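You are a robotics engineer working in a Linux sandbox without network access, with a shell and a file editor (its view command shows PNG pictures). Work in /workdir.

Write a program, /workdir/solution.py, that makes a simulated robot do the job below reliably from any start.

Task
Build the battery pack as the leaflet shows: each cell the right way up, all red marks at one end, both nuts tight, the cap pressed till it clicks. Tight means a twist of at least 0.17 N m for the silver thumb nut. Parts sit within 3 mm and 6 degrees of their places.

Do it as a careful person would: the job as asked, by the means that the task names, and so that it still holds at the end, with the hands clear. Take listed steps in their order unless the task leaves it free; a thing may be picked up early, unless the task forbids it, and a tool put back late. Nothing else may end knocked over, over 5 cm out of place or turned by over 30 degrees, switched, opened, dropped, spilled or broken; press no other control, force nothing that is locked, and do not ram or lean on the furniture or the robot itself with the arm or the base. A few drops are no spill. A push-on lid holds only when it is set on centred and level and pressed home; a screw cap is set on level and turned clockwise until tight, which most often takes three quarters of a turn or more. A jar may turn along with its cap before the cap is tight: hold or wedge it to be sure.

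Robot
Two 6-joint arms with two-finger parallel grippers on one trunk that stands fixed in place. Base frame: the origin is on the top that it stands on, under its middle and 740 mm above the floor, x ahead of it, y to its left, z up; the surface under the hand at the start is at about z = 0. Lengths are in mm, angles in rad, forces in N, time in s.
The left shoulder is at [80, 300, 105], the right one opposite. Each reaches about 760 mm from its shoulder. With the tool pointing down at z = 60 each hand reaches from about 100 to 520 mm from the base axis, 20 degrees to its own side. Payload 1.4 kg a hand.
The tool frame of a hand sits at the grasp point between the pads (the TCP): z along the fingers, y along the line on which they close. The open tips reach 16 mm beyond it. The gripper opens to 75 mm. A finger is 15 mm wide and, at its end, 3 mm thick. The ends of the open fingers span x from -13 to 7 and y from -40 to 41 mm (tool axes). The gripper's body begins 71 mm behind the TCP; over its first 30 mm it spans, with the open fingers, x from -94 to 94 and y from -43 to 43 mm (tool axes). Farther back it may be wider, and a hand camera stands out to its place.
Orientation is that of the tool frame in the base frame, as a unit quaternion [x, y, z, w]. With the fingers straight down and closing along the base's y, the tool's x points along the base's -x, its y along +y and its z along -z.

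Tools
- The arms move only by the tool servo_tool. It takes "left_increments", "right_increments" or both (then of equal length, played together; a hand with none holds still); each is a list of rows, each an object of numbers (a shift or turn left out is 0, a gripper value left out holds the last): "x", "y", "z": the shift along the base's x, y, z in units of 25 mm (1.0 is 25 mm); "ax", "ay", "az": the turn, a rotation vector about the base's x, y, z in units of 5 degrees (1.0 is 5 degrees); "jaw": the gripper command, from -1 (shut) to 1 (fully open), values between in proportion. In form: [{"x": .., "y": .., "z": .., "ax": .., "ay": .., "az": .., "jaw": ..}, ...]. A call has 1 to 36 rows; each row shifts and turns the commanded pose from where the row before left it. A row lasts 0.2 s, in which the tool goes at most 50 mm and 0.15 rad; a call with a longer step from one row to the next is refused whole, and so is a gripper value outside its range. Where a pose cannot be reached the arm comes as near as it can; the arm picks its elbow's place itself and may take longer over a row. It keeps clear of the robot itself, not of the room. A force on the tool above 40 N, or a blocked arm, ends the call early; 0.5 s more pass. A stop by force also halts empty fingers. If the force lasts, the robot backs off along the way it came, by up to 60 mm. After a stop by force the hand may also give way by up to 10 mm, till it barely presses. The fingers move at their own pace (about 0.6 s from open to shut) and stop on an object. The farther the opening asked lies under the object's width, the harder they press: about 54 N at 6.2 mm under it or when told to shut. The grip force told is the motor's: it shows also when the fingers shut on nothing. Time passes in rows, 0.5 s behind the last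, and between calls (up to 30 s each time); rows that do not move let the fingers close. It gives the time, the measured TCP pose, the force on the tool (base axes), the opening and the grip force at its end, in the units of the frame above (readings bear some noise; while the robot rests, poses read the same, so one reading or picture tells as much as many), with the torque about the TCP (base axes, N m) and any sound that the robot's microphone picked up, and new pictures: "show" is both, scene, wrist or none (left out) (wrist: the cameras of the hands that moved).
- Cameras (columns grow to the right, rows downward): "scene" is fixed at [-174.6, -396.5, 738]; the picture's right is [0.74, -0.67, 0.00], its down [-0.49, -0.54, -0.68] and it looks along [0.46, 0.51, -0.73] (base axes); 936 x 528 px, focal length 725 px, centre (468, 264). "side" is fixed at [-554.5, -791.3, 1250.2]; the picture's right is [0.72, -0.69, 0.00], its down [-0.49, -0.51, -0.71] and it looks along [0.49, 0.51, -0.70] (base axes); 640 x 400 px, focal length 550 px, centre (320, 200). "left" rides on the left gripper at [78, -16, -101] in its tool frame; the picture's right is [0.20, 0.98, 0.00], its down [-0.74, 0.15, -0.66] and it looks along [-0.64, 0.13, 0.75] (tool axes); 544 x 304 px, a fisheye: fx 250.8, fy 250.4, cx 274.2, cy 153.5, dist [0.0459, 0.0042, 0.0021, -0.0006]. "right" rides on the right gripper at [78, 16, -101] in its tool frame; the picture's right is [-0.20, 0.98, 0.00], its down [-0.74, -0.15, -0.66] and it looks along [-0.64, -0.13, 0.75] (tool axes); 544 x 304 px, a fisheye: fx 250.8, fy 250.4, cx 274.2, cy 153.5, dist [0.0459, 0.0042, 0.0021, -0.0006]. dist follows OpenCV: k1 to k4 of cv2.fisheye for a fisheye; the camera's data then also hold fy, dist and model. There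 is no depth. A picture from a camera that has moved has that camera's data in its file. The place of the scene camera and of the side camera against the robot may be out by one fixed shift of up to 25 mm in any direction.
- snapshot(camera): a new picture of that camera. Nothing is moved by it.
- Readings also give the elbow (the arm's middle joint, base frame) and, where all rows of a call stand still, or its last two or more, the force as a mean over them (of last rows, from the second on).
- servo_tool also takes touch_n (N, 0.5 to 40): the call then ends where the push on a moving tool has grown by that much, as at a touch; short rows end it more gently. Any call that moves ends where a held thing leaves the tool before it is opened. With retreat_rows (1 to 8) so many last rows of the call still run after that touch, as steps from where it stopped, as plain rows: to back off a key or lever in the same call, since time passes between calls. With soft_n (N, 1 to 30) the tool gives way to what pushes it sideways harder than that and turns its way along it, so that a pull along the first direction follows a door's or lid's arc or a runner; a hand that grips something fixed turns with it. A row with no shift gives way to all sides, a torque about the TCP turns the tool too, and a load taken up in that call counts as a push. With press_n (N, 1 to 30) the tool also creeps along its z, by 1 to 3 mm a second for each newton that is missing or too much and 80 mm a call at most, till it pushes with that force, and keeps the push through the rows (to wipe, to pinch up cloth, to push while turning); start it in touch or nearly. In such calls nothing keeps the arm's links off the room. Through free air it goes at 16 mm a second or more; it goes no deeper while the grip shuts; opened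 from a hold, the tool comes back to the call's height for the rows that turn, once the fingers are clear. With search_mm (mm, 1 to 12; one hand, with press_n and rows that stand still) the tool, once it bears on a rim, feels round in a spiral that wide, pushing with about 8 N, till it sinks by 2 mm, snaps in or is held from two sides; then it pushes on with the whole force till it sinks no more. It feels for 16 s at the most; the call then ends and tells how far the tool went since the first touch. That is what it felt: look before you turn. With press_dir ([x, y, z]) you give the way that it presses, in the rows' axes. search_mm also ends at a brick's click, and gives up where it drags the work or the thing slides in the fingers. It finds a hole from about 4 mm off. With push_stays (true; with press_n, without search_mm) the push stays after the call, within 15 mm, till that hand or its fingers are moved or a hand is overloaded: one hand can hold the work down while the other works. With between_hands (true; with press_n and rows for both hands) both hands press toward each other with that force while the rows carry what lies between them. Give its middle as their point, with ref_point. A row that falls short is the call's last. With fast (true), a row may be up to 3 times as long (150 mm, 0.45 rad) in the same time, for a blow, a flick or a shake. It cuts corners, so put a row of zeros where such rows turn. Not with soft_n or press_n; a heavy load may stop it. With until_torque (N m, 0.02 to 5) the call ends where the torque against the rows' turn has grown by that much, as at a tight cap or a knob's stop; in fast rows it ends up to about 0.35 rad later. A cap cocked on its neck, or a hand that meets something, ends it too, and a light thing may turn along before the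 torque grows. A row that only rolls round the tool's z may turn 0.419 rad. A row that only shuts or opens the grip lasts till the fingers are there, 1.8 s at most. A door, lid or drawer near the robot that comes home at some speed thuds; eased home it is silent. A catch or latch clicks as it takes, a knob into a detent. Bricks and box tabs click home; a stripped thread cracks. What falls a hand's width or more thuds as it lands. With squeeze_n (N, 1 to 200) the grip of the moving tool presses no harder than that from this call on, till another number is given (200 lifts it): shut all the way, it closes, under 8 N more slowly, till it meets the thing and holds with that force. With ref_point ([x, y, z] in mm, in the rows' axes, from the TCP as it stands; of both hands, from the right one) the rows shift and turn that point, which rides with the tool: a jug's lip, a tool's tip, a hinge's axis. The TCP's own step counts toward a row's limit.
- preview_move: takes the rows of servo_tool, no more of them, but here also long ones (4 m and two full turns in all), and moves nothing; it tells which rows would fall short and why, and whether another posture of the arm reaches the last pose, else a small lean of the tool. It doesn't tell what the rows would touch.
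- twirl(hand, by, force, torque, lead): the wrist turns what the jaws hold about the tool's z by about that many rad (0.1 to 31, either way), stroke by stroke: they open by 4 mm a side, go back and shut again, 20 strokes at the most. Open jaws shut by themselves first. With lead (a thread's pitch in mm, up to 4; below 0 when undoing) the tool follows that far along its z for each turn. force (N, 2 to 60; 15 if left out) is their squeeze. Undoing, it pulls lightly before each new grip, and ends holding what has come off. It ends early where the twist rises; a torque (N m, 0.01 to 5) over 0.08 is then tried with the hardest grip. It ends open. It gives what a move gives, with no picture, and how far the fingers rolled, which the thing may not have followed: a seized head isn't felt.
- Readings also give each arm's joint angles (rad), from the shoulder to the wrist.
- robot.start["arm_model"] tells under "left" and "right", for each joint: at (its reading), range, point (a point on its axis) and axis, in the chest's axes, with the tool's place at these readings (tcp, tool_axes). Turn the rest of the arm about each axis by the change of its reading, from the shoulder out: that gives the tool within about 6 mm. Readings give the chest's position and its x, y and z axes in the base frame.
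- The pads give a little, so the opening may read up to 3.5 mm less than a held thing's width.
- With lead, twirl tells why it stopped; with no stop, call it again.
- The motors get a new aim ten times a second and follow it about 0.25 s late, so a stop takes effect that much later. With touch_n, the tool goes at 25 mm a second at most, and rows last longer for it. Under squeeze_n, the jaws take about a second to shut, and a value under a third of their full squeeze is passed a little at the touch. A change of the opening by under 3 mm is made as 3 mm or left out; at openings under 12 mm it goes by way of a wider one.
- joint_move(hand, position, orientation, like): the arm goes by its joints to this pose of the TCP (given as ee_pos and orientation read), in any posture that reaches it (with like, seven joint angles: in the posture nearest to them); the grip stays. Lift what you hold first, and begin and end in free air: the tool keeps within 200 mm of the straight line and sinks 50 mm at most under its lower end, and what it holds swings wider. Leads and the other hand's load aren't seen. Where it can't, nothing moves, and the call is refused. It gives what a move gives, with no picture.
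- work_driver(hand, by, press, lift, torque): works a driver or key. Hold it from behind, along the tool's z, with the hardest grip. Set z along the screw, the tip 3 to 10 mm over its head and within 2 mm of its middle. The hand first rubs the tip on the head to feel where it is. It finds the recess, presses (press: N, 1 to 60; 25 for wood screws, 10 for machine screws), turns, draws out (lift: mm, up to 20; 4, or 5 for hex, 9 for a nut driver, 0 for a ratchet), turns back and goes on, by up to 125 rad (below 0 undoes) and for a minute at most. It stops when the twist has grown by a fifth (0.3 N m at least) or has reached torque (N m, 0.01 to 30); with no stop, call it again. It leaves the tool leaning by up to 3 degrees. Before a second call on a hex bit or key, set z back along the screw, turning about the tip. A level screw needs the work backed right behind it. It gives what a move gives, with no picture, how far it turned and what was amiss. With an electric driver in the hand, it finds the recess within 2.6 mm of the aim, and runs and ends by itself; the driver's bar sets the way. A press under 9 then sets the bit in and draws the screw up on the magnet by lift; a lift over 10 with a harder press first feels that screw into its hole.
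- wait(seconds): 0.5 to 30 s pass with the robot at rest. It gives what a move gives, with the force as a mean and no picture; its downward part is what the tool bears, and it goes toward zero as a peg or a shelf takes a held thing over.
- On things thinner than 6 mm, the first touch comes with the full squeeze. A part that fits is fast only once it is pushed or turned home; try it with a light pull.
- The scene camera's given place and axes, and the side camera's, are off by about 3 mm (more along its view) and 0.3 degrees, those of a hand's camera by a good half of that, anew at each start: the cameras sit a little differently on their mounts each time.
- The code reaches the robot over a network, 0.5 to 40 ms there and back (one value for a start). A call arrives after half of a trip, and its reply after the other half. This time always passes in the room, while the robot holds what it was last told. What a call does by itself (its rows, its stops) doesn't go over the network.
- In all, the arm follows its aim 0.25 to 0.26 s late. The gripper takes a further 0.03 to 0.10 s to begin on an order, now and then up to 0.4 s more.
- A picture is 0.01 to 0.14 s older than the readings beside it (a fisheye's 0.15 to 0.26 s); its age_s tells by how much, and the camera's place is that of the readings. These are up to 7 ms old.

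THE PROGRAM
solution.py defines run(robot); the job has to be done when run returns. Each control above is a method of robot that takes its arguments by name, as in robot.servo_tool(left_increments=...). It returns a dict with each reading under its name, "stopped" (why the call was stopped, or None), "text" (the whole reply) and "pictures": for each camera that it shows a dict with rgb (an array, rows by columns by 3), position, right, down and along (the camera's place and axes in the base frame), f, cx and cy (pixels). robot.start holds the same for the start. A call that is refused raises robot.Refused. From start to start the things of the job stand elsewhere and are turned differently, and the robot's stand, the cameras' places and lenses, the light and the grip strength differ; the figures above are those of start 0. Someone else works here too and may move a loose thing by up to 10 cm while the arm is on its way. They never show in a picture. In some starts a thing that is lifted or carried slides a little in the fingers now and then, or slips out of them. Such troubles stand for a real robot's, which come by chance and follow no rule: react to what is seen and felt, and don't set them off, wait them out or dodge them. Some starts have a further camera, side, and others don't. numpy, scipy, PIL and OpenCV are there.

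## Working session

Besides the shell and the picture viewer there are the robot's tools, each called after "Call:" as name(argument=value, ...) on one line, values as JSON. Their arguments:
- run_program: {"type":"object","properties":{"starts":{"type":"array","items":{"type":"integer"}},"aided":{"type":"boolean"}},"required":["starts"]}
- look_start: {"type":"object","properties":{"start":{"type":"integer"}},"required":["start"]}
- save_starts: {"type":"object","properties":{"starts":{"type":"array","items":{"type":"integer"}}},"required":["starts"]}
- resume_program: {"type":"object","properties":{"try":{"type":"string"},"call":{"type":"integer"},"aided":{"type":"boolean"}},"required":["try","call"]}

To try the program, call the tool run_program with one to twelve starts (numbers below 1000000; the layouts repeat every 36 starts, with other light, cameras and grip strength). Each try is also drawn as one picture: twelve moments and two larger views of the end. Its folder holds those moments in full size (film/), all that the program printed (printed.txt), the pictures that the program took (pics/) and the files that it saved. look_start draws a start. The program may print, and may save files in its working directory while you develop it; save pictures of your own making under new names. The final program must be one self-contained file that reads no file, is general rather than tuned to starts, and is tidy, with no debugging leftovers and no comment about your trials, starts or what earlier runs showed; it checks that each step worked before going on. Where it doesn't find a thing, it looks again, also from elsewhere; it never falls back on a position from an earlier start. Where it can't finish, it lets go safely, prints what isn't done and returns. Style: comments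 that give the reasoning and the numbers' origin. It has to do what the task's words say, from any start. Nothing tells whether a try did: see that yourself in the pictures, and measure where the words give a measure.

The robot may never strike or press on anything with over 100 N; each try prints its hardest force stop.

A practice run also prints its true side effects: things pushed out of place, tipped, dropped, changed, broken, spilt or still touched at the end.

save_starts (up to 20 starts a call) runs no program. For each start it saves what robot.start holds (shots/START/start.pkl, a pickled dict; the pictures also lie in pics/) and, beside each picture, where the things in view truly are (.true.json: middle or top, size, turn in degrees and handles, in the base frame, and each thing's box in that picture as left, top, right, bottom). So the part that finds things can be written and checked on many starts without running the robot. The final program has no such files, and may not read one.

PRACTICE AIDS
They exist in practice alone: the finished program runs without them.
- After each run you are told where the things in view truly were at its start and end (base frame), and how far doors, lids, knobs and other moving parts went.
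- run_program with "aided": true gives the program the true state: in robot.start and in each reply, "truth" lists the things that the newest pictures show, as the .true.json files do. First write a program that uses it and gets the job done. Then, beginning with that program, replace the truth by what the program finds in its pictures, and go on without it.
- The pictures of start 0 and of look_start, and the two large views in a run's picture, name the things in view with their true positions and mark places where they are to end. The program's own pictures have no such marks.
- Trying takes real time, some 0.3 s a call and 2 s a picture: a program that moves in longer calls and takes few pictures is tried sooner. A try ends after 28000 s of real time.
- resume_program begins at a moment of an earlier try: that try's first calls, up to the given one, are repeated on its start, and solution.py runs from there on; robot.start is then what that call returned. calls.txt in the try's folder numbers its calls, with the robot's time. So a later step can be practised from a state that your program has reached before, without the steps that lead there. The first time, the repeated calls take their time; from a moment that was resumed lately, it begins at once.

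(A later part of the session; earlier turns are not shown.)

```bash
cd /workdir && cat src/60_motion.py src/70_scene.py
```

```text
# ------------------------------------------------------------------ motion

ROW_TIME = 0.2
ROW_SHIFT, ROW_TURN = 46, 0.14          # just under what a row may do
FULL_OPEN = 75


class Stuck(Exception):
    """A move or a step cannot go on as it was planned."""


class Lost(Stuck):
    """A part is not where it was believed to be."""


def gap(bodies, points, limit=20.0):
    """The least distance from the bodies to the points, up to a limit."""
    for M, solid in bodies:
        off = points - carry(M, solid.centre)
        near = points[np.einsum("ij,ij->i", off, off) < (solid.radius + max(limit, 0)) ** 2]
        if len(near):
            limit = min(limit, solid.distance((near - M[:3, 3]) @ M[:3, :3]).min())
    return limit


ARM_SKINS = {solid: solid.skin(9) for solid in
             [s for _, s in FINGERS + list(ARM_BODY)] + HAND_BODY + list(CAMERA_BOX.values())}

# The robot's mast stands on a foot at the origin and leans back by 23 degrees.
MAST = np.concatenate([prism(0, 0, 58, (0, 60), 16).skin(8),
                       carry(shift(z=60) @ turn(y=-23 * DEG), prism(0, 0, 30, (0, 500)).skin(14))])


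class Room:
    """What one arm has to keep clear of; the other arm as it stands, or in the posture `beside`."""

    def __init__(self, arms, hand, but=(), beside=None):
        belief, other = arms.belief, OTHER[hand]
        self.hand = hand
        clouds = [carry(belief.where(t), t.shape.skin) for t in belief.things if t not in (*but, *belief.family(hand))]
        near = arm_solids(belief.true_joints(other) if beside is None else beside, other, arms.width(other))
        near.append((link_poses(belief.true_joints(hand), hand)[0], ARM_BODY[0][1]))
        clouds += [carry(M, ARM_SKINS[solid]) for M, solid in near] + [MAST]
        land = np.c_[MAP_XY[::2, ::2].reshape(-1, 2), arms.ground[::2, ::2].ravel()]
        self.wood = land[land[:, 2] == WOOD_TOP]
        self.hard = np.concatenate(clouds + [land[(land[:, 2] > 0) & (land[:, 2] != WOOD_TOP)]])

    def clearance(self, q, width, load=(), wood=False):
        """The room left round the arm at true joints q; the fingertips may reach the table."""
        bodies = arm_solids(q, self.hand, width)[2:]
        tool = fk(q, self.hand)
        points = self.wood if wood else self.hard
        points = points[np.abs(points[:, :2] - tool[:2, 3]).max(1) < 330]
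        tips = [b for b in bodies if b[1].corners[:, 2].max() == TIP]
        bulk = [b for b in bodies if b[1].corners[:, 2].max() != TIP]
        lowest = min(carry(M, solid.corners)[:, 2].min() for M, solid in bulk)
        # Far from the fingertips the shapes and their places are less sure, hence the 2 mm.
        return gap(tips + [(tool @ M, solid) for M, solid in load], points, min(gap(bulk, points), lowest + 4) - 2)


def backed(tool, by, up=EZ):
    """A tool pose drawn back upward, but in the plane of its fingers."""
    y = tool[..., :3, 1]
    out = tool.copy()
    out[..., :3, 3] += by * unit(up - (y @ up)[..., None] * y)
    return out


def row(a, b):
    step = np.r_[(b - a)[:3, 3] / 25, rotvec(b @ inv(a)) / (5 * DEG)]
    return dict(zip(("x", "y", "z", "ax", "ay", "az"), step.tolist()))


def jaw(width):
    return float(np.clip(2 * width / FULL_OPEN - 1, -1, 1))


def eased(count):
    """Fractions of a way for so many rows, gentle at both ends."""
    t = np.arange(1, count + 1) / count
    return 0.35 * t + 0.65 * (0.5 - 0.5 * np.cos(np.pi * t))


class Arms:
    """Moves the two arms, to true poses, and keeps the belief in step with the readings."""

    def __init__(self, robot):
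        self.robot, self.reply = robot, robot.start
        self.belief = Belief(robot.start)
        self.aims = {hand: read_pose(robot.start, hand) for hand in HANDS}      # where the rows have left off
        self.ground = np.zeros(MAP_XY.shape[:2])
        self.grasps = {}        # each hand's width as it last shut on a part
        self.failures = 0       # in the step at hand

    def width(self, hand):
        return self.reply[hand + "_gripper_width"]

    def held(self, hand):
        return next((t for t in self.belief.things if t.parent == hand), None)

    def load(self, hand):
        thing = self.held(hand)
        return [(thing.pose, solid) for solid in thing.shape.solids] if thing else []

    def call(self, tool, **arguments):
        try:
            self.reply = getattr(self.robot, tool)(**arguments)
        except self.robot.Refused as refusal:
            raise Stuck(f"{tool} was refused: {refusal}") from refusal
        self.belief.follow({hand: read_joints(self.reply, hand) for hand in HANDS})
        for hand, thing in zip(HANDS, map(self.held, HANDS)):
            if thing and self.width(hand) < self.grasps[hand] / 2:
                self.aims = {h: read_pose(self.reply, h) for h in HANDS}
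                self.belief.hand_to(thing, None, spread(20, 20, 20, 9, 9, 9))
                self.belief.forget(thing)
                raise Lost(f"the {thing.kind} slipped from the fingers")
        return self.reply

    def balks(self, hand, poses, width):
        """Asks the robot whether it would stop the hand for its own body at true poses, or 5 mm nearer to it."""
        nearer = shift(*5 * unit(arm_base(hand) - poses[0, :3, 3])[:2])
        goals = np.array([q - self.belief.error(hand, q) for q in ik(nearer @ poses[::-1], hand)])
        path = [self.aims[hand]] + [fk(q, hand) for q in [*np.linspace(self.belief.joints[hand], goals[0], 9), *goals]]
        rows = [dict(row(a, b), jaw=jaw(width)) for a, b in zip(path, path[1:])]
        try:
            return "robot's body" in self.robot.preview_move(**{hand + "_increments": rows})["text"]
        except self.robot.Refused:
            return True

    def play(self, paths, widths=None, **options):
        """Runs poses, as the readings would give them, as rows. Returns why it stopped early, or None."""
        count = max(map(len, paths.values()))
        for first in range(0, count, 36):
            arguments = {}
            for hand, path in paths.items():
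                rows = arguments[hand + "_increments"] = []
                for M in (list(path) + [path[-1]] * (count - len(path)))[first:first + 36]:
                    rows.append(row(self.aims[hand], M))
                    self.aims[hand] = M
                if hand in (widths or {}):
                    rows[0]["jaw"] = jaw(widths[hand])
            reply = self.call("servo_tool", **arguments, **options)
            short = "out of reach" in reply["text"]
            for hand in paths:
                if reply["stopped"] or short or "press_n" in options or "soft_n" in options:
                    self.aims[hand] = read_pose(reply, hand)
            if reply["stopped"] or short:
                return reply["stopped"] or "out of reach"
        return None

    def as_read(self, hand, M):
        """The joint readings at which the tool truly has this pose."""
        q = ik(M, hand)
        if joint_room(q) < -0.06:
            raise Stuck("a pose is out of reach")
        return q - self.belief.error(hand, q)

    def joint_rows(self, hand, postures, pace=1.0):
        knots = np.array([ik(self.aims[hand], hand)] + list(postures))
        knots[0] = self.belief.joints[hand] if np.isnan(knots[0]).any() else knots[0]
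        fine = np.concatenate([np.linspace(a, b, 12, endpoint=False) for a, b in zip(knots, knots[1:])] + [knots[-1:]])
        poses = [fk(q, hand) for q in fine]
        effort = np.cumsum([0] + [max(np.linalg.norm((b - a)[:3, 3]) / ROW_SHIFT,
                                      np.linalg.norm(rotvec(b @ inv(a))) / ROW_TURN, 1e-6)
                                  for a, b in zip(poses, poses[1:])])
        at = effort[-1] * eased(int(1.42 * effort[-1] / pace) + 2)
        return [fk(q, hand) for q in np.stack([np.interp(at, effort, column) for column in fine.T], 1)]

    def route(self, hand, goal, width):
        """True postures that lead to a goal posture with room to spare."""
        room, start, load = Room(self, hand), self.belief.true_joints(hand), self.load(hand)

        def clear(q):
            low = min([carry(fk(q, hand) @ M, s.corners)[:, 2].min() for M, s in load] + [fk(q, hand)[2, 3] - TIP])
            return min(room.clearance(q, width, load), low - WOOD_TOP + 12, own_gap(fk(q, hand), q, hand))

        def tightest(way, floor):
            least = 20
            for a, b in zip([start] + way, way):
                for q in np.linspace(a, b, int(np.abs(b - a) @ (24, 22, 20, 12, 10, 6)) + 2)[1:]:
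                    # Near its ends a way need have no more room than they have.
                    ends = [c - 1.5 + 12 * np.abs(q - end).max() for end, c in ((start, first), (goal, last))]
                    least = min(least, clear(q) - min(12, *ends))
                    if least < floor:
                        return least
            return least

        def raised(q, by):
            return np.clip(q - by * np.array([0, 0.55, 0.45, 0, 0, 0]), Q_LOW + 0.15, Q_HIGH - 0.25)

        def drawn(q):
            back = ik(backed(fk(q, hand), 45), hand)
            return back if joint_room(back) > 0.05 else raised(q, 0.15)

        first, last = clear(start), clear(goal)
        ways = [[goal], [drawn(start), drawn(goal), goal]] + [
            [raised(start, a), raised(goal, b), goal] for a, b in ((0.15, 0.15), (0.35, 0.35), (0.35, 0), (0, 0.35), (0.6, 0.6))]
        ways.append([drawn(start), raised(drawn(start), 0.25), raised(drawn(goal), 0.25), drawn(goal), goal])
        best, best_way = -np.inf, None
        for i in range(100):
            if i < len(ways):
                way = ways[i]
            else:       # none of the plain ways will do, so the best one is bent at random
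                vias = best_way[:-1] or np.linspace(start, goal, 4)[1:3]
                way = [raised(q + RNG.normal(0, RNG.choice((0.04, 0.1, 0.25)), 6), 0) for q in vias] + [goal]
            # With the wrist over the base, the robot would swing the arm round the other way.
            if all(np.linalg.norm((link_poses(q, hand)[4][:3, 3] - arm_base(hand))[:2]) > 60 for q in way[:-1]):
                best, best_way = max((best, best_way), (tightest(way, best), way), key=lambda b: b[0])
            if best >= (-1 if i < len(ways) - 1 else -4):
                break
        if best < -7:
            raise Stuck("there is no free way for the arm")
        return best_way

    def travel(self, hand, goal, width=None):
        """Goes through free air to a true pose or posture."""
        goal = ik(goal, hand) if goal.ndim == 2 else goal
        if joint_room(goal) < -0.06:
            raise Stuck("a pose is out of reach")
        for _ in range(3):
            way = self.route(hand, goal, max(self.width(hand), width or 0))
            postures = [np.clip(q - self.belief.error(hand, q), Q_LOW + 0.01, Q_HIGH - 0.01) for q in way]
            stop = self.play({hand: self.joint_rows(hand, postures)}, None if width is None else {hand: width})
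            if stop != "out of reach":
                break
        if stop:
            raise Stuck(f"the {hand} arm stopped on its way: {stop}")

    def line(self, hand, goal, speed):
        """Rows straight from where the rows left off to a pose in reading terms, at so many mm a second."""
        start = self.aims[hand]
        count = max(np.linalg.norm((goal - start)[:3, 3]) / (speed * ROW_TIME),
                    1.5 * np.linalg.norm(rotvec(goal @ inv(start))) / ROW_TURN)
        return [blend(start, goal, t) for t in eased(int(count) + 1)]

    def glide(self, hand, goal, speed=70, width=None, **options):
        """Goes straight to a true pose. Returns why it stopped early, or None."""
        rows = self.line(hand, fk(self.as_read(hand, goal), hand), speed)
        return self.play({hand: rows}, None if width is None else {hand: width}, **options)

    def settle(self, hand, goal, tolerance=1.0, tries=5, reach=20):
        """Friction leaves the tool a millimetre or two off. Small steps work that off, sideways above all,
        for the held part or else the fingertips, out to `reach` from their middle."""
        held = self.held(hand)
        tip = np.array([0, 0, TIP]) if held is None else held.pose[:3, 3]
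        for _ in range(tries):
            now = self.belief.where(hand)
            off, turned = carry(now, tip) - carry(goal, tip), rotvec(now @ inv(goal))
            if np.linalg.norm(off[:2]) + reach * abs(turned[2]) < tolerance and abs(off[2]) < max(tolerance, 1.3):
                return True
            step = self.aims[hand] @ exp(0.7 * log(inv(now) @ goal))
            if joint_room(ik(step, hand)) < 0.005 or self.play({hand: [step]}):
                break
        return False

    def jaws(self, hand, width, **options):
        self.play({hand: [self.aims[hand]] * 2}, {hand: width}, **options)
        return self.width(hand)

    def look(self, *hands):
        self.play({hand: [self.aims[hand]] for hand in hands}, show="wrist")
        views = [View(self.reply, hand) for hand in hands]
        for view in views:
            self.belief.aim(view)
        return views
# ----------------------------------------------------------- looking round

def parked(hand):
    return np.array([0.25 * SIDE[hand], -0.35, 0.1, 1.4, 0, 0])


def survey_postures(hand):
    """With the wrist bent so, the camera looks straight down from some 360 mm, past the shut fingers."""
    for bend, bases in ((-1, (10, 35, 62, -15, -42)), (1, (-62, -35, -10, 15, 42))):
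        for i, base in enumerate(bases):
            shoulder, elbow = ((0.25, -0.2), (-0.1, 0.2))[i % 2]
            yield np.array([base * DEG, shoulder, elbow, 1.45, 0.72 * bend, 1.6 * bend + 0.2 * SIDE[hand]])


class Scene(Arms):
    """Adds the finding of the parts."""

    def __init__(self, robot):
        super().__init__(robot)
        self.bare = self.ground == 0
        self.refuted = []       # kinds and places where a close look showed nothing
        self.missing = dict.fromkeys(COUNTS, 0)     # how often a kind was sought in vain

    @property
    def case(self):
        return next((t for t in self.belief.things if t.kind == "case"), None)

    def loose(self, kind=None):
        return [t for t in self.belief.things if t.parent is None and t.kind != "case" and kind in (None, t.kind)]

    def seated(self):
        return sorted((t for t in self.belief.things if t.place), key=lambda t: t.pose[2, 3])

    def top(self):
        """What shows best where the pack stands: the topmost of case, frame, board and cover."""
        return ([self.case] + [t for t in self.seated() if t.kind in SLABS])[-1]

    def astray(self, thing):
        """Whether a loose part lies on the pack."""
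        x, y, z = middle(thing.kind, inv(self.belief.where(self.case)) @ self.belief.where(thing))
        return abs(x) < LONG[1] + 5 and abs(y) < WIDE[1] + 5 and z > 20

    def see(self, hand, *things):
        """Takes a picture and finds these things in it. Says of each whether it showed."""
        view, = self.look(hand)
        return [self.find(view, thing) for thing in things]

    def find(self, view, thing):
        belief = self.belief
        if thing.parent in HANDS:       # it may have slid or swung between the pads
            pads = inv(thing.pose) @ shift(z=TIP - 4)
            slacks = [spread_at(pads, k, 0.3, k, 1, 2.5 * k, 1) for k in (3, 8)]
            belief.shake(thing, spread_at(pads, 0.15, 0.03, 0.15, 0.05, 0.5, 0.05))
        elif thing.parent is None:      # it may have been pushed along the table
            slacks = [spread_at(pose(belief.where(thing)[:3, :3].T), k, k, 1, 1, 1, k) for k in (4, 13)]
        else:                           # it may be caught above its seat
            slacks = [spread(1.5, 1.5, k, 4, 4, 3) for k in (3, 9)]
        if thing is not self.case:
            return belief.observe(view, thing, slacks=slacks).good
        top = self.top()
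        shown = top is not thing and belief.observe(view, top, mover=thing, slacks=slacks).good
        fit = belief.observe(view, thing, slacks=() if shown else slacks)
        # Cells hide much of the case, but show its place as well.
        cells = [t for t in self.seated() if t.kind == "cell" and top is thing and fit.count < 70]
        return shown or sum([belief.observe(view, cell, 0.6).good for cell in cells]) > 2 or fit.good

    def both(self, postures):
        stop = self.play({hand: self.joint_rows(hand, [postures[hand]]) for hand in HANDS}, dict.fromkeys(HANDS, 0))
        if stop:
            raise Stuck(f"the arms stopped while looking round: {stop}")

    def look_round(self):
        """Pictures of the whole table; each further time from other places."""
        belief, views, high, swing = self.belief, [], np.array([0.2, -0.35, 1.45, 0, 0]), np.zeros(6)
        if belief.white:
            swing[0] = RNG.uniform(-0.15, 0.15)
            for hand in HANDS:
                self.travel(hand, np.r_[0, high])
        else:
            self.both({hand: np.r_[belief.joints[hand][0], high] for hand in HANDS})
        for postures in zip(*map(survey_postures, HANDS)):
            self.both(dict(zip(HANDS, postures + swing)))
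            views += self.look(*HANDS)
        self.both({hand: parked(hand) for hand in HANDS})
        if belief.white:
            calibrate(views, copy.deepcopy(belief))
        else:
            belief.white = {hand: table_colour([v for v in views if v.hand == hand]) for hand in HANDS}
            calibrate(views, belief)
        for view in views:
            view.maps.clear()
        return views

    def doubt(self, kind, M):
        """Other kits have parts much like the nuts and the cap, so those have to fit well at first."""
        again = sum(k == kind and np.linalg.norm(at - M[:2, 3]) < 15 for k, at in self.refuted)
        return {"nut": 0.66, "cap": 0.57}.get(kind, 0.36) * 0.85 ** self.missing[kind] + 0.06 * again ** 2

    def find_pack(self, mosaics):
        """Looks for the pack's red marks near where it stood, in case it has been moved."""
        belief, top = self.belief, self.top()
        old, rise = belief.where(self.case), inv(belief.where(self.case)) @ belief.where(top)
        marks = {"board": 84, "cover": 93}.get(top.kind, CASE_TOP)
        near = np.linalg.norm(MAP_XY - old[:2, 3], axis=-1) < 170
        clues = (("red", marks, MARKS, boxes((-68, -52, -8, 8)), 0.5),)
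        best = 0.4, None
        for k, M in enumerate([old] + [M for _, M in candidates(mosaics, 360, clues, 10, near)]):
            others = [(M @ t.pose, solid) for t in self.seated() if t is not top for solid in t.shape.solids]
            fit = Fit(best_views(mosaics.views, M, 4), top.shape, M @ rise, spread(3, 3, 3, 1.5, 1.5, 4), others, 1.2)
            best = max(best, (fit.quality + 0.08 * (k == 0), fit.pose @ inv(rise)), key=lambda b: b[0])
        note('pack', round(best[0], 2), None if best[1] is None else log(inv(old) @ best[1]).round(2))
        if best[1] is None:
            raise Lost("the pack is not to be seen")
        belief.reset(self.case, None, best[1], spread(3, 3, 4, 4, 4, 3))

    def survey(self):
        """Looks over the whole table and finds the pack and all loose parts anew."""
        belief = self.belief
        mosaics = Mosaics(self.look_round())
        for thing in self.loose():
            if not self.astray(thing):
                belief.forget(thing)
        if self.case and self.case.parent is None:
            self.find_pack(mosaics)
        wanted = {kind: n - sum(t.kind == kind for t in belief.things) for kind, n in COUNTS.items()}
        for kind, M, merit in detect(mosaics, wanted, belief.bodies(), self.doubt):
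            note('found', kind, M[:3, 3].round(), round(heading(M) / DEG), round(tilt(M) / DEG), round(merit, 2))
            belief.add(kind, M, spread(3, 3, 4, 4, 4, 3))
        if not self.case:
            self.missing["case"] += 1
            raise Lost("the case is not to be seen")
        if self.case.parent is None:
            belief.rest(self.case, 0, 0.2, 0.1)
        self.ground = terrain(mosaics.views, belief.bodies())
        # What lies under a raised part is not known, and the robot's feet look like the table.
        bare = ((self.ground == 0) & IN_REACH & (np.linalg.norm(MAP_XY, axis=-1) > 66)).astype(np.uint8)
        for corners in ([carry(belief.where(t), t.shape.corners) for t in self.loose() if belief.where(t)[2, 3] > 4.5]
                        + [arm_base(hand) + grid((-70, 60), (-110, 110), (0,)) for hand in HANDS]):
            fill(bare, corners, 0)
        self.bare = bare > 0
        # The large parts, of known size, tell the arms' errors better than specks can.
        large = [self.top()] + self.loose("frame") + self.loose("cover")
        for view in mosaics.views:
            belief.follow(view.joints)
            for thing in large:
                if view in best_views(mosaics.views, belief.where(thing), 6):
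                    belief.observe(view, thing, 0.6)
        belief.follow({hand: read_joints(self.reply, hand) for hand in HANDS})
```

```bash
cd /workdir && cat src/10_geometry.py src/20_solids.py src/45_belief.py
```

```text
import copy
import itertools

import cv2
import numpy as np
from scipy.spatial import ConvexHull
from scipy.spatial.transform import Rotation

RNG = np.random.default_rng(0)
DEG = np.pi / 180
HANDS = ("left", "right")
SIDE = {"left": 1, "right": -1}
OTHER = {"left": "right", "right": "left"}


# ------------------------------------------------------------------ poses
# A pose is a 4 x 4 matrix, in mm. A twist is a shift and a rotation vector.

def rot(vector):
    return cv2.Rodrigues(np.asarray(vector, float))[0]


def rotvec(M):
    return Rotation.from_matrix(M[:3, :3]).as_rotvec()


def pose(R=np.eye(3), p=(0, 0, 0)):
    M = np.eye(4)
    M[:3, :3], M[:3, 3] = R, p
    return M


def shift(x=0, y=0, z=0):
    return pose(p=(x, y, z))


def turn(x=0, y=0, z=0):
    return pose(rot((x, y, z)))


def inv(M):
    return pose(M[:3, :3].T, -M[:3, :3].T @ M[:3, 3])


def carry(M, points):
    return np.asarray(points) @ M[:3, :3].T + M[:3, 3]


def exp(twist):
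    return pose(rot(twist[3:]), twist[:3])


def log(M):
    return np.r_[M[:3, 3], rotvec(M)]


def skew(v):
    return np.array([[0, -v[2], v[1]], [v[2], 0, -v[0]], [-v[1], v[0], 0]])


def adjoint(M):
    """Takes a small twist in the axes of M to those that M is given in."""
    A = np.zeros((6, 6))
    A[:3, :3] = A[3:, 3:] = M[:3, :3]
    A[:3, 3:] = skew(M[:3, 3]) @ M[:3, :3]
    return A


def spread(*sigmas):
    """A twist's covariance from its scatter in mm and degrees."""
    return np.diag((np.array(sigmas) * (1, 1, 1, DEG, DEG, DEG)) ** 2)


def spread_at(M, *sigmas):
    """The same for a scatter about another point and along its axes."""
    return adjoint(M) @ spread(*sigmas) @ adjoint(M).T


def blend(A, B, t):
    return pose(rot(t * rotvec(B @ inv(A))) @ A[:3, :3], A[:3, 3] + t * (B[:3, 3] - A[:3, 3]))


def unit(v):
    return v / (np.linalg.norm(v, axis=-1, keepdims=True) + 1e-12)


def heading(M):
    return np.arctan2(M[1, 0], M[0, 0])


def tilt(M):
    return np.arccos(np.clip(M[2, 2], -1, 1))


def grid(*axes):
    return np.stack(np.meshgrid(*axes, indexing="ij"), -1).reshape(-1, len(axes)).astype(float)


# -------------------------------------------------------------- kinematics
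# Link lengths and joint ranges are those of robot.start["arm_model"]. The
# joints are base, shoulder, elbow, wrist pitch, wrist yaw and roll.

Q_LOW = np.array([-2.5, -1.536, -1.536, -1.536, -1.536, -2.06])
Q_HIGH = np.array([2.5, 2.06, 1.483, 1.536, 1.536, 2.06])
JOINT_AXIS = (2, 1, 1, 1, 2, 0)
LINK_SHIFT = ((0, 0, 0), (20, 0, 0), (0, 0, 264), (245, 0, 60), (74, 0, 0), (0, 0, 0))
TOOL = pose(rot((0, np.pi / 2, 0)), (166.3, 0, -44))
DOWN = turn(y=np.pi)


def arm_base(hand):
    return np.array([60, 300 * SIDE[hand], 105.0])


def link_poses(q, hand):
    """The six links' poses and, last, the tool's."""
    M, out = pose(p=arm_base(hand)), []
    for angle, axis, step in zip(q, JOINT_AXIS, LINK_SHIFT):
        M = M @ pose(rot(np.eye(3)[axis] * angle), step)
        out.append(M)
    return out + [M @ TOOL]


def fk(q, hand):
    return link_poses(q, hand)[-1]


def ik(M, hand):
    """Joints for one tool pose or a stack of them, elbow up; NaN out of reach."""
    R = M[..., :3, :3]
    wrist = M[..., :3, 3] - R @ np.array([44, 0, 166.3]) - arm_base(hand)
    base = np.arctan2(wrist[..., 1], wrist[..., 0])
    c, s = np.cos(base), np.sin(base)
    ahead = c * R[..., 0, 2] + s * R[..., 1, 2]
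    yaw = np.arcsin(np.clip(c * R[..., 1, 2] - s * R[..., 0, 2], -1, 1))
    pitch = (np.arctan2(-R[..., 2, 2], ahead) + np.pi / 2) % (2 * np.pi) - np.pi / 2
    u = np.hypot(wrist[..., 0], wrist[..., 1]) - 20 - 74 * np.cos(pitch)
    v = wrist[..., 2] + 74 * np.sin(pitch)
    upper, fore = 264, np.hypot(245, 60)
    cosine = (u * u + v * v - upper ** 2 - fore ** 2) / (2 * upper * fore)
    bend = np.arccos(np.where(np.abs(cosine) < 0.985, cosine, np.nan))
    shoulder = np.arctan2(u, v) - np.arctan2(fore * np.sin(bend), upper + fore * np.cos(bend))
    elbow = bend - np.arctan2(245, 60)
    up = np.stack([c * np.sin(pitch), s * np.sin(pitch), np.cos(pitch)], -1)
    roll = np.arctan2((up * R[..., :, 1]).sum(-1), -(up * R[..., :, 0]).sum(-1))
    return np.stack([base, shoulder, elbow, pitch - shoulder - elbow, yaw, roll], -1)


def joint_room(q):
    """How far the nearest joint stop is, in rad; negative if there is no such posture."""
    return np.nan_to_num(np.minimum(q - Q_LOW, Q_HIGH - q).min(-1), nan=-1)


# The robot stops a hand that comes near its own arm. These balls (tool axes: x, y, z, radius), kept off the
# axes of upper arm and base, give that limit within about 10 mm, as preview_move tells it.
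HAND_BALLS = np.array([(0, 40, -15, 60), (0, -40, -15, 60), (-45, 38, -65, 78), (-45, -38, -65, 78), (81, 0, -116, 68)])


def own_gap(M, q, hand):
    """How far the hand is from that limit, for one tool pose and its joints or stacks of them."""
    balls = HAND_BALLS[:, :3] @ np.swapaxes(M[..., :3, :3], -1, -2) + M[..., None, :3, 3] - arm_base(hand)
    out = np.stack([np.cos(q[..., :1]), np.sin(q[..., :1]), 0 * q[..., :1]], -1)
    upper = np.sin(q[..., 1:2, None]) * out + np.cos(q[..., 1:2, None]) * (0, 0, 1)
    along = np.clip(((balls - 20 * out) * upper).sum(-1, keepdims=True), 0, 264)
    to_arm = np.linalg.norm(balls - 20 * out - along * upper, axis=-1)
    to_base = np.linalg.norm(balls - np.clip(balls, (0, 0, -76), 0), axis=-1) - 8
    return np.nan_to_num((np.minimum(to_arm, to_base) - HAND_BALLS[:, 3]).min(-1), nan=-99)


def joint_twists(q, hand):
    """The twist of the tool, in its own axes, for a unit turn of each joint."""
    *links, tool = link_poses(q, hand)
    return np.stack([adjoint(inv(tool) @ L)[:, 3 + axis] for L, axis in zip(links, JOINT_AXIS)], 1)


# Rough centres of mass (mm, link axes) and masses (kg): they only give the sag its shape.
LINK_MASSES = ((1, (0, 0, 132), 1.2), (2, (120, 0, 50), 1.0), (3, (55, 0, 30), 0.45),
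               (4, (10, 0, 0), 0.4), (5, (85, 0, -10), 0.7))


def gravity_torques(q, hand):
    links, torque = link_poses(q, hand), np.zeros(6)
    for k, centre, mass in LINK_MASSES:
        at = carry(links[k], centre)
        for j in range(1, k + 1):
            arm, axis = at - links[j][:3, 3], links[j][:3, JOINT_AXIS[j]]
            torque[j] += 0.00981 * mass * (arm[0] * axis[1] - arm[1] * axis[0])
    return torque


def read_pose(reply, hand):
    return pose(Rotation.from_quat(reply[hand + "_orientation"]).as_matrix(), reply[hand + "_ee_pos"])

# ------------------------------------------------------------------ solids

class Solid:
    """A convex body: it blocks sight lines and is kept clear of."""

    def __init__(self, corners):
        self.corners = np.asarray(corners, float)
        self.planes = np.unique(ConvexHull(self.corners).equations.round(6), axis=0)
        self.centre = (self.corners.min(0) + self.corners.max(0)) / 2
        self.radius = np.linalg.norm(self.corners - self.centre, axis=1).max()

    def distance(self, points):
        """Negative inside; outside, a lower bound on the distance."""
        return (points @ self.planes[:, :3].T + self.planes[:, 3]).max(-1)

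    def blocks(self, eye, points, grow=0.0):
        a = self.planes[:, :3] @ eye + self.planes[:, 3] - grow
        b = points @ self.planes[:, :3].T + self.planes[:, 3] - grow
        t = a / np.where(np.abs(a - b) < 1e-9, 1e-9, a - b)
        enter = np.where((a > 0) & (b <= 0), t, 0).max(1)
        leave = np.where((a <= 0) & (b > 0), t, 1).min(1)
        return (enter < leave) & ~((a > 0) & (b > 0)).any(1)

    def skin(self, step):
        """Points all over the surface, about a step apart."""
        out = []
        for a, b, c in self.corners[ConvexHull(self.corners).simplices]:
            n = int(max(np.linalg.norm(b - a), np.linalg.norm(c - a), np.linalg.norm(c - b)) / step) + 1
            w = grid(range(n + 1), range(n + 1)) / n
            w = w[w.sum(1) < 1.001]
            out.append(a + w[:, :1] * (b - a) + w[:, 1:] * (c - a))
        out = np.concatenate(out)
        return out[np.unique(np.round(out / (0.8 * step)), axis=0, return_index=True)[1]]


def cuboid(xs, ys, zs):
    return Solid(grid(xs, ys, zs))


def prism(x, y, r, zs, sides=10):
    angles = np.arange(sides) * 2 * np.pi / sides
    return Solid([(x + r * np.cos(a), y + r * np.sin(a), z) for a in angles for z in zs])


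def hidden(eye, points, bodies, grow=0.0):
    """Which points the bodies, pairs of a pose and a solid, hide from the eye."""
    out = np.zeros(len(points), bool)
    rays = points - eye
    for M, solid in bodies:
        to = carry(M, solid.centre) - eye
        along = np.clip(rays @ to / (rays * rays).sum(1), 0, 1)
        near = ~out & (np.linalg.norm(along[:, None] * rays - to, axis=1) < solid.radius + grow + 1)
        if near.any():
            back = inv(M)
            out[near] = solid.blocks(carry(back, eye), carry(back, points[near]), grow)
    return out


# Cuts through a finger as the cameras show it: z, least x, greatest x and thickness, in tool axes.
TIP = 16
FINGER_CUTS = ((TIP, -9, 6, 3), (0, -22, 6, 6), (-20, -42, 4, 13), (-40, -72, 2, 25), (-58, -94, 0, 28))
FINGERS = [(side, Solid([(x, side * y, z) for z, *xs, thick in cuts for x in xs for y in (0, thick)]))
           for side in (1, -1) for cuts in zip(FINGER_CUTS, FINGER_CUTS[1:])]
HAND_BODY = [cuboid((-90, -3), (-45, 45), (-110, -60)), prism(-44, 0, 32, (-175, -110)),
             cuboid((-20, 75), (-22, 22), (-126, -98))]
CAMERA_BOX = {hand: cuboid((66, 104), np.array([-22, 22]) - 16 * SIDE[hand], (-126, -82)) for hand in HANDS}
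# Boxes round the links, by link number and in link axes.
ARM_BODY = ((0, cuboid((-40, 54), (-44, 44), (-105, 36))), (1, cuboid((-36, 36), (-42, 42), (-30, 300))),
            (2, cuboid((-35, 275), (-36, 36), (-30, 92))), (3, cuboid((-30, 105), (-40, 40), (-35, 75))))


def hand_solids(hand, width, camera=True):
    """Poses in tool axes and solids of a gripper opened to this width."""
    body = HAND_BODY + [CAMERA_BOX[hand]] if camera else HAND_BODY[:2]
    return [(shift(y=side * width / 2), s) for side, s in FINGERS] + [(np.eye(4), s) for s in body]


def arm_solids(q, hand, width, camera=True):
    links = link_poses(q, hand)
    return ([(links[k], s) for k, s in ARM_BODY]
            + [(links[-1] @ M, s) for M, s in hand_solids(hand, width, camera)])
# ------------------------------------------------------------------ belief
# The joints are read at the motors. A link truly stands off its reading by a constant, by a sag
# under its load and by a wobble that changes as the arm moves. One Kalman filter holds these, the
# cameras' mounts and all parts, so that every picture betters all that it bears on.

WOBBLE = np.array([0.12, 0.12, 0.12, 0.15, 0.15, 0.15]) * DEG
ARM_BLOCKS = {"offset": np.full(6, 2 * DEG), "sag": np.array([0.01, 0.15, 0.2, 0.5, 0.5, 0.5]) * DEG,
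              "wobble": WOBBLE, "mount": np.sqrt(np.diag(spread(1.5, 1.5, 1.5, 0.2, 0.2, 0.2))),
              "illusion": np.full(6, 0.01)}       # what all fits of a held part are out by alike


def fit_floor(shape, eye):
    """What a fit is out by however good it is. Light and blur make a part look some 0.2 mm larger or smaller,
    which puts a small one well off along the line of sight."""
    size = shape.solids[0].radius
    depth = np.r_[0.2 / size * eye, 0, 0, 0]
    return spread(0.12, 0.12, 0.2, 0.1 + 10 / size, 0.1 + 10 / size, 0.1) + np.outer(depth, depth)


class Thing:
    """A part. Its pose is given in its parent: the room (None), a hand, or the case."""

    def __init__(self, kind, M, slot):
        self.kind, self.pose, self.slot = kind, M, slot
        self.parent = self.place = None

    @property
    def shape(self):
        return SHAPES[self.kind]


class Belief:
    def __init__(self, start):
        self.mounts = {hand: camera_mount(start, hand) for hand in HANDS}
        self.joints = {hand: read_joints(start, hand) for hand in HANDS}
        sigmas = np.tile(np.concatenate(list(ARM_BLOCKS.values())), 2)
        self.arms, self.cov = np.zeros(len(sigmas)), np.diag(sigmas ** 2)
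        self.things, self.white = [], {}

    @staticmethod
    def block(hand, name):
        first = 6 * (len(ARM_BLOCKS) * HANDS.index(hand) + list(ARM_BLOCKS).index(name))
        return slice(first, first + 6)

    def error(self, hand, q):
        offset, sag, wobble = (self.arms[self.block(hand, name)] for name in ("offset", "sag", "wobble"))
        return offset + sag * gravity_torques(q, hand) + wobble

    def true_joints(self, hand, q=None):
        q = self.joints[hand] if q is None else q
        return q + self.error(hand, q)

    def mount(self, hand):
        return self.mounts[hand] @ exp(self.arms[self.block(hand, "mount")])

    def where(self, what):
        """The true pose of the room, a hand's tool or a thing."""
        if what is None:
            return np.eye(4)
        return fk(self.true_joints(what), what) if what in HANDS else self.where(what.parent) @ what.pose

    def jacobian(self, what):
        """Its twist, in its own axes, for each unknown."""
        J = np.zeros((6, len(self.cov)))
        if what in HANDS:
            twists = joint_twists(self.true_joints(what), what)
            J[:, self.block(what, "offset")] = J[:, self.block(what, "wobble")] = twists
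            J[:, self.block(what, "sag")] = twists * gravity_torques(self.joints[what], what)
        elif what is not None:
            J = adjoint(inv(what.pose)) @ self.jacobian(what.parent)
            J[:, what.slot] = np.eye(6)
        return J

    def camera_jacobian(self, hand):
        J = adjoint(inv(self.mount(hand))) @ self.jacobian(hand)
        J[:, self.block(hand, "mount")] = np.eye(6)
        return J

    def aim(self, view):
        """Tells a view where its camera and the robot stood."""
        joints = {hand: self.true_joints(hand, view.joints[hand]) for hand in HANDS}
        view.camera = fk(joints[view.hand], view.hand) @ self.mount(view.hand)
        view.robot = [body for hand in HANDS
                      for body in arm_solids(joints[hand], hand, view.widths[hand], hand != view.hand)]
        view.white = self.white.get(view.hand)

    def follow(self, joints):
        """The arms have moved: each joint's wobble is forgotten over some degrees of its travel."""
        for hand in HANDS:
            travel = np.abs(joints[hand] - self.joints[hand])
            keep, rows = np.exp(-(travel + 0.3 * travel.max()) / (12 * DEG)), self.block(hand, "wobble")
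            self.arms[rows] *= keep
            self.cov[rows] *= keep[:, None]
            self.cov[:, rows] *= keep
            self.cov[rows, rows] += np.diag((1 - keep ** 2) * WOBBLE ** 2)
        self.joints = dict(joints)

    def add(self, kind, M, cov):
        n = len(self.cov)
        self.cov = np.pad(self.cov, (0, 6))
        self.things.append(Thing(kind, M, slice(n, n + 6)))
        self.reset(self.things[-1], None, M, cov)
        return self.things[-1]

    def forget(self, thing):
        """A loose part has to be found anew. The case is kept, as the pack is sought near where it was."""
        if thing.kind != "case":
            self.things.remove(thing)

    def reset(self, thing, parent, M, cov):
        thing.parent, thing.pose = parent, M
        self.cov[thing.slot] = self.cov[:, thing.slot] = 0
        self.cov[thing.slot, thing.slot] = cov

    def shake(self, thing, cov):
        self.cov[thing.slot, thing.slot] += cov

    def hand_to(self, thing, parent, cov):
        """Gives a thing another parent where it stands."""
        M = inv(self.where(parent)) @ self.where(thing)
        F = np.eye(len(self.cov))
        F[thing.slot] = self.jacobian(thing) - adjoint(inv(M)) @ self.jacobian(parent)
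        self.cov = F @ self.cov @ F.T
        thing.parent, thing.pose = parent, M
        self.shake(thing, cov)

    def grasp(self, thing, hand, cov):
        self.hand_to(thing, hand, cov)
        rows = self.block(hand, "illusion")
        self.arms[rows] = self.cov[rows] = self.cov[:, rows] = 0
        self.cov[rows, rows] = fit_floor(thing.shape, (inv(thing.pose) @ self.mount(hand))[:3, 3])

    def correct(self, step):
        self.arms = self.arms + step[:len(self.arms)]
        for thing in self.things:
            thing.pose = thing.pose @ exp(step[thing.slot])

    def learn(self, J, miss, sigmas):
        """Takes in that J times the unknowns' change is `miss`, give or take the sigmas."""
        gain = self.cov @ J.T @ np.linalg.inv(J @ self.cov @ J.T + np.diag(np.square(sigmas)))
        self.cov = self.cov - gain @ J @ self.cov
        self.cov = (self.cov + self.cov.T) / 2
        self.correct(gain @ miss)

    def rest(self, thing, z, sigma_z, sigma_tilt):
        """Takes in that a thing stands upright with its origin at this height."""
        M = self.where(thing)
        J = np.kron(np.eye(2), M[:3, :3]) @ self.jacobian(thing)
        self.learn(J[2:5], np.r_[z - M[2, 3], np.cross(M[:3, 2] * np.sign(M[2, 2]), EZ)[:2]],
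                   (sigma_z, sigma_tilt * DEG, sigma_tilt * DEG))

    def touch(self, thing, under, z):
        """Takes in that a thing's origin is at this height in the axes of another."""
        M = inv(self.where(under)) @ self.where(thing)
        J = self.jacobian(thing) - adjoint(inv(M)) @ self.jacobian(under)
        self.learn(M[2:3, :3] @ J[:3], [z - M[2, 3]], [0.25])

    def family(self, parent):
        """The things that move with a hand or a thing, that thing included."""
        return [t for t in self.things if parent in (t, t.parent, getattr(t.parent, "parent", t))]

    def bodies(self, but=()):
        return [(self.where(t), solid) for t in self.things if t not in but for solid in t.shape.solids]

    def observe(self, view, thing, need=0.45, mover=None, slacks=()):
        """Fits a thing in a view taken as the arms now stand, and takes the fit in if it is good. It, or the
        `mover` that it rides on, may have shifted unseen by one of the slacks; such a fit must be much better."""
        self.aim(view)
        M, slot, blockers = self.where(thing), (mover or thing).slot, self.bodies(but=[thing])
        J = self.jacobian(thing) - adjoint(inv(M) @ view.camera) @ self.camera_jacobian(view.hand)
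        floor = fit_floor(thing.shape, carry(inv(M), view.camera[:3, 3]))
        if thing.parent == view.hand:
            rows = self.block(view.hand, "illusion")
            M, J[:, rows], floor = M @ exp(self.arms[rows]), np.eye(6), 0.1 * floor
        merit, fit, cov = -1, None, None
        for k, slack in enumerate([0, *slacks]):
            if merit + 0.1 * k < 0.85:
                wider = self.cov.copy()
                wider[slot, slot] += slack
                other = Fit([view], thing.shape, M, J @ wider @ J.T + floor, blockers)
                if other.quality - 0.1 * k > merit:
                    merit, fit, cov = other.quality - 0.1 * k, other, wider
        fit.good = (fit.quality + merit) / 2 >= need and fit.count >= 14
        if fit.good:
            prior = J @ cov @ J.T + floor
            gain = cov @ J.T @ np.linalg.inv(prior)
            cov = cov - gain @ (prior - np.linalg.inv(np.linalg.inv(prior) + fit.information)) @ gain.T
            self.cov = (cov + cov.T) / 2
            self.correct(gain @ log(inv(M) @ fit.pose))
        return fit
```

```bash
cd /workdir && cat dev/harness.py dev/xrun.py dev/all.py dev/one.py dev/dry.py dev/tr.sh dev/sub.py build.py; cat resume.txt; ls runs | tail -20
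```

```text
import pickle,os,sys,time,json,traceback
np.set_printoptions(precision=2,suppress=True,linewidth=170)
class Tap:
    """dev wrapper: counts calls, logs replies"""
    def __init__(s,robot,n=0): s._r=robot;s.start=robot.start;s.Refused=robot.Refused;s.n=n;s.f=open('trace.txt','w')
    def __getattr__(s,name):
        def f(**k):
            r=getattr(s._r,name)(**k);s.n+=1
            if name=='preview_move': s.f.write(f"{s.n} preview {r['text'][:150]}\n");return r
            extra=[l for l in r['text'].split('\n') if l.split(':')[0].split('_')[0] not in('t','left','right','chest position','chest axes') and 'joints allow' not in l and 'picture' not in l]
            hs=[h for h in HANDS if h+'_increments' in k or k.get('hand')==h]
            who='>'.join(fr.name for fr in traceback.extract_stack()[:-1] if fr.name not in('run','call','play','<module>') and 'solution' in fr.filename)
            s.f.write(f"{s.n} t{r.get('t')} {who} n{len(k.get(hs[0]+'_increments',[]))} { {a:b for a,b in k.items() if 'incr' not in a} or ''} "+' '.join(f"{h[0]}{np.round(r[h+'_ee_pos'],1).tolist()} F{np.round(r[h+'_contact_force']).astype(int).tolist()} w{r[h+'_gripper_width']}" for h in hs)+f" {r['stopped'] or ''} {' | '.join(extra)}\n");s.f.flush()
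            return r
        return f
TAP=[None]
def note(*a):
    t=' '.join(str(x) for x in a);TAP[0].f.write('   # '+t+'\n');TAP[0].f.flush()
_observe=Belief.observe
def _obs(self,view,thing,*a,**k):
    self.aim(view);M0=self.where(thing);C0=view.camera;cov=self.cov.copy()
    J=self.jacobian(thing)-adjoint(inv(M0)@view.camera)@self.camera_jacobian(view.hand);prior=J@self.cov@J.T+fit_floor(thing.shape,carry(inv(M0),C0[:3,3]))
    bl=[(self.where(t),t.kind) for t in self.things if t is not thing]
    f=_observe(self,view,thing,*a,**k)
    if TAP[0] and 'survey' not in [fr.name for fr in traceback.extract_stack()]:
        d=log(inv(M0)@f.pose);os.makedirs('fits',exist_ok=True);n=TAP[0].n;i=len(os.listdir('fits'))
        note(f"fit{i} {view.hand[0]} {thing.kind} q{f.quality:.2f} n{f.count} {'ok' if f.good else 'BAD'} d{np.round(d[:3],1).tolist()} {np.round(d[3:]/DEG,1).tolist()} sd{np.round(np.sqrt(np.diag(prior))[:3],1).tolist()}")
        v={k:x for k,x in view.__dict__.items() if k not in('maps','robot','rgb')};v['camera']=C0;v['rgb']=cv2.imencode('.png',view.rgb)[1]
        pickle.dump(dict(v=v,kind=thing.kind,guess=M0,prior=prior,pose=f.pose,bl=bl,q=f.quality,n=n,held=thing.parent if thing.parent in HANDS else None,true={h:self.true_joints(h,view.joints[h]) for h in HANDS}),open(f'fits/{i:03d}.pkl','wb'))
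    return f
Belief.observe=_obs
class _P(pickle.Pickler):
    def persistent_id(s,o):
        if isinstance(o,Tap): return 'robot'
class _U(pickle.Unpickler):
    def persistent_load(s,i): return TAP[0]
    def find_class(s,m,n): return globals()[n] if n in globals() and not m.startswith(('numpy','builtins','cv2')) else super().find_class(m,n)
def keep(job,tag):
    import types
    m=sys.modules.setdefault(Belief.__module__,types.ModuleType(Belief.__module__))
    for k,v in list(globals().items()):
        if isinstance(v,type): setattr(m,k,v)
    st=dict(job.__dict__);st['reply']={k:v for k,v in st['reply'].items() if k!='pictures'};st['ground']=st['ground'].astype(np.float32)
    os.makedirs('keep',exist_ok=True);_P(open(f'keep/{TAP[0].n:04d}_{tag}.pkl','wb')).dump(st)
def begin(robot,cls):
    """fresh start, or the kept state named in /workdir/resume.txt if this is a resumed try"""
    if robot.start['t']<0.5: TAP[0]=Tap(robot);return cls(TAP[0]),False
    f=open('/workdir/resume.txt').read().strip();TAP[0]=Tap(robot,int(os.path.basename(f)[:4]))
    job=cls.__new__(cls);job.__dict__.update(_U(open(f,'rb')).load());upgrade(job);return job,True
def upgrade(job):
    for t in job.belief.things:
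        if t.place: t.place=next(p for p in PLACES if (p.kind,p.x,p.y)==(t.place.kind,t.place.x,t.place.y))
    b=job.belief
    if len(b.arms)==48:
        b.arms=np.insert(b.arms,[24]*6+[48]*6,0)
        for ax in (0,1): b.cov=np.insert(b.cov,[24]*6+[48]*6,0,ax)
        for i in [*range(24,30),*range(54,60)]: b.cov[i,i]=1e-4
        for t in b.things: t.slot=slice(t.slot.start+12,t.slot.stop+12)
def run(robot):
    job,res=begin(robot,Job)
    if not res: job.step=0
    steps=job.steps();times=[]
    try:
        while job.step<min(len(steps),LAST):
            note('STEP',job.step,steps[job.step][0]);t=job.reply['t'];c=time.process_time()
            job.attempt(*steps[job.step][1:])
            job.step+=1;keep(job,f's{job.step}');times.append(round(job.reply['t']-t))
        print('built' if job.step==len(steps) else 'ended',job.reply['t'],'cpu',round(time.process_time()))
    except Stuck as e: print('STOPPED at',job.step,steps[job.step][0],e)
    note('times',times)
    if LAST>2: job.attempt(job.finish)
LAST=99
LAST=1
"""planning dry run with a perfect arm: dry.py START|RUNDIR [v]"""
import sys;sys.path[:0]=['/workdir/dev','/workdir']
from off import *
import t3,off,os
np.set_printoptions(precision=2,suppress=True,linewidth=170)
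V='v' in sys.argv
log_=[]
def note(*a):
    if V or a[0] in('site','relocate','set down','FAILED') or a[0]=='plan' and a[3]>(14 if a[1]=='cell' else 4): log_.append(' '.join(map(str,a)))
lib.note=note
class Dry(lib.Job):
    def call(s,tool,**k):
        r=s.reply=dict(s.reply);r['stopped']=None;r['text']='';r['heard']='snap'
        j=dict(s.belief.joints)
        for h in HANDS:
            rows=k.get(h+'_increments')
            if rows:
                r['t']+=(len(rows)*.2+.5)/sum(x+'_increments' in k for x in HANDS);j[h]=ik(s.aims[h],h)
                if 'jaw' in rows[0]: r[h+'_gripper_width']=(rows[0]['jaw']+1)*37.5 or s.want
        s.belief.joints=j;return r
    want=0
    def see(s,hand,*t): return [True]*len(t)
    def shut(s,hand,thing,grip): s.want=grip.width;super().shut(hand,thing,grip)
    def screw(s,hand,nut,turns):
        s.want=23;super().screw(hand,nut,.3);nut.pose[2,3]=93;return True
    def lower(s,hand,place,z,slack=1.8): return super().lower(hand,place,z,slack) or True
    def survey(s): log_.append('SURVEY')
def state(a):
    if not a.isdigit(): return off.load(a+'/keep/*_s1.pkl',Dry)
    lg=pickle.load(open(sorted(glob.glob(f'/workdir/runs/00[79]_start{a}/log.pkl')+glob.glob(f'/workdir/runs/010_start{a}/log.pkl'))[0],'rb'))
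    class R: start=lg[0][1]
    j=Dry(R);j.belief,views=t3.load(int(a));j.look_round=lambda:views;j.reply=dict(lg[-1][1]);lib.Scene.survey(j);del j.look_round
    j.belief.joints={h:parked(h) for h in HANDS};j.aims={h:fk(parked(h),h) for h in HANDS};return j
for a in sys.argv[1:]:
    if a=='v': continue
    f=f'/workdir/cache/{a}.pkl';os.makedirs('/workdir/cache',exist_ok=True)
    if a.isdigit() and os.path.exists(f): j=Dry.__new__(Dry);j.__dict__.update(pickle.load(open(f,'rb')))
    else:
        j=state(a);j.robot=None;j.reply.pop('pictures',0);pickle.dump(j.__dict__,open(f,'wb')) if a.isdigit() else 0
    t=time.time();log_.clear();lib.print=lambda *a,**k:None;lib.TRIES=2
    M=j.belief.where(j.case);miss=[k for k,n in COUNTS.items() if sum(t.kind==k for t in j.belief.things)<n]
    for i,(w,*d) in enumerate(j.steps()[1:],1):
        n=len(log_)
        try: j.attempt(*d)
        except Stuck as e: log_.append(f'GAVE UP {w}')
        log_[n:]=[f'{i}:'+x for x in log_[n:]]
    print('==',a,'case',M[:2,3].round(),round(heading(M)/DEG),'missing',miss,'cpu',round(time.time()-t),'sim',round(j.reply['t']));print(*log_,sep='\n' if V else '; ',flush=True)
#!/bin/bash
# tr.sh RUN [from [to]] : comments and unusual calls of a trace
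awk -v a=${2:-0} -v b=${3:-99999} '/^[0-9]/{n=$1} n>=a&&n<=b' /workdir/runs/$1/trace.txt | awk '/^[0-9]/{n=$1; if($0~/w[0-9.]+ +[a-zA-Z|]/ && $0!~/w[0-9.]+ r\[[^a-z]*F[^a-z]*w[0-9.]+ *$/)print; next}{sub(/^ +# /,"");print n" "$0}' | sed 's/, /,/g' | cut -c1-${W:-170}
def sub(p,*pairs):
    p='/workdir/src/'+p if not p.startswith('/') else p
    s=open(p).read()
    for a,b in pairs:
        assert s.count(a)==1,(p,s.count(a),a)
        s=s.replace(a,b)
    open(p,'w').write(s)
def cut(p,a,b,new):
    p='/workdir/src/'+p;s=open(p).read();i=s.index(a);j=s.index(b,i) if b else len(s)
    open(p,'w').write(s[:i]+new+s[j:])
import glob,sys,shutil
src=''.join(open(f).read().rstrip('\n')+'\n\n\n' for f in sorted(glob.glob('/workdir/src/*.py'))).rstrip('\n')+'\n'
open('/workdir/dev/lib.py','w').write(src)
if len(sys.argv)>1:
    if sys.argv[1]=='final': open('/workdir/solution.py','w').write(src)
    else: open('/workdir/solution.py','w').write(src+'\n\n'+''.join(open(f).read()+'\n' for f in sys.argv[1:]))
print(src.count('\n'),'lines')
/workdir/runs/037_start4/keep/0560_s20.pkl
023_start1
024_start1
025_start1
026_start1
027_start1
028_start1
029_start1
030_start1
031_start1
032_start1
033_start1
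034_start1
035_start1
036_start1
037_start0
037_start4
037_start5
037_start9
038_start4
039_start1
```

Call:
resume_program(try="037_start4", call=560)

```text
start 4: the program ran to its end; ended at 1773 s after 353 calls; force stops 0; side effects: none; picture: runs/040_start4/film.png
truly, at the start (base frame, mm): cell case middle [321.0, -10.0, 51.0], turned -65.0 degrees; teal cell middle [490.0, 267.0, 33.0], turned -7.0 degrees; teal cell middle [322.0, 254.0, 39.0], turned -108.0 degrees; teal cell middle [182.0, 274.0, 15.0], turned -78.0 degrees; teal cell middle [191.0, 230.0, 15.0], turned -78.0 degrees; teal cell middle [308.0, 211.0, 39.0], turned -108.0 degrees; teal cell middle [295.0, 168.0, 39.0], turned -108.0 degrees; teal cell middle [201.0, 183.0, 15.0], turned -78.0 degrees; teal cell middle [210.0, 141.0, 15.0], turned -78.0 degrees; yellow side panel middle [406.0, 171.0, 31.0], turned -72.0 degrees; yellow side panel middle [444.0, 184.0, 31.0], turned -72.0 degrees; white cell frame middle [200.0, -73.0, 18.0], turned -85.0 degrees; red contact plate middle [474.0, -77.0, 6.0], turned -173.0 degrees; blue bridge plate middle [435.0, 7.0, 6.0], turned -84.0 degrees; black contact plate middle [407.0, 73.0, 6.0], turned 5.0 degrees; green balance board middle [303.0, -258.0, 17.0], turned 133.0 degrees
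truly, at the end (base frame, mm): cell case middle [288.0, 8.0, 51.0], turned -90.0 degrees; teal cell middle [301.0, -28.0, 36.0], turned -22.0 degrees; teal cell middle [277.0, -28.0, 36.0], turned 113.0 degrees; yellow side panel middle [314.0, 8.0, 37.0], turned -90.0 degrees; yellow side panel middle [262.0, 9.0, 37.0], turned -90.0 degrees; white cell frame middle [288.0, 8.0, 68.0], turned -90.0 degrees; green balance board middle [289.0, 8.0, 84.0], turned -90.0 degrees; grey pack cover middle [289.0, 8.0, 93.0], turned -90.0 degrees; silver thumb nut middle [288.0, 68.0, 99.0], turned 127.0 degrees; silver thumb nut middle [288.0, -52.0, 99.0], turned 148.0 degrees; orange socket cap middle [289.0, 20.0, 100.0], turned 90.0 degrees; purple standoff middle [270.0, -368.0, 21.0], turned -90.0 degrees; purple standoff middle [310.0, -368.0, 21.0], turned -90.0 degrees; purple standoff middle [230.0, -368.0, 21.0], turned -90.0 degrees; purple standoff middle [350.0, -368.0, 21.0], turned -90.0 degrees; peg board middle [290.0, -368.0, 8.0], turned -90.0 degrees
1101 s: the nut is not on its stud
1198 s: the nut is not on its stud
1297 s: the nut is not on its stud
built 1765.4 cpu 40
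```

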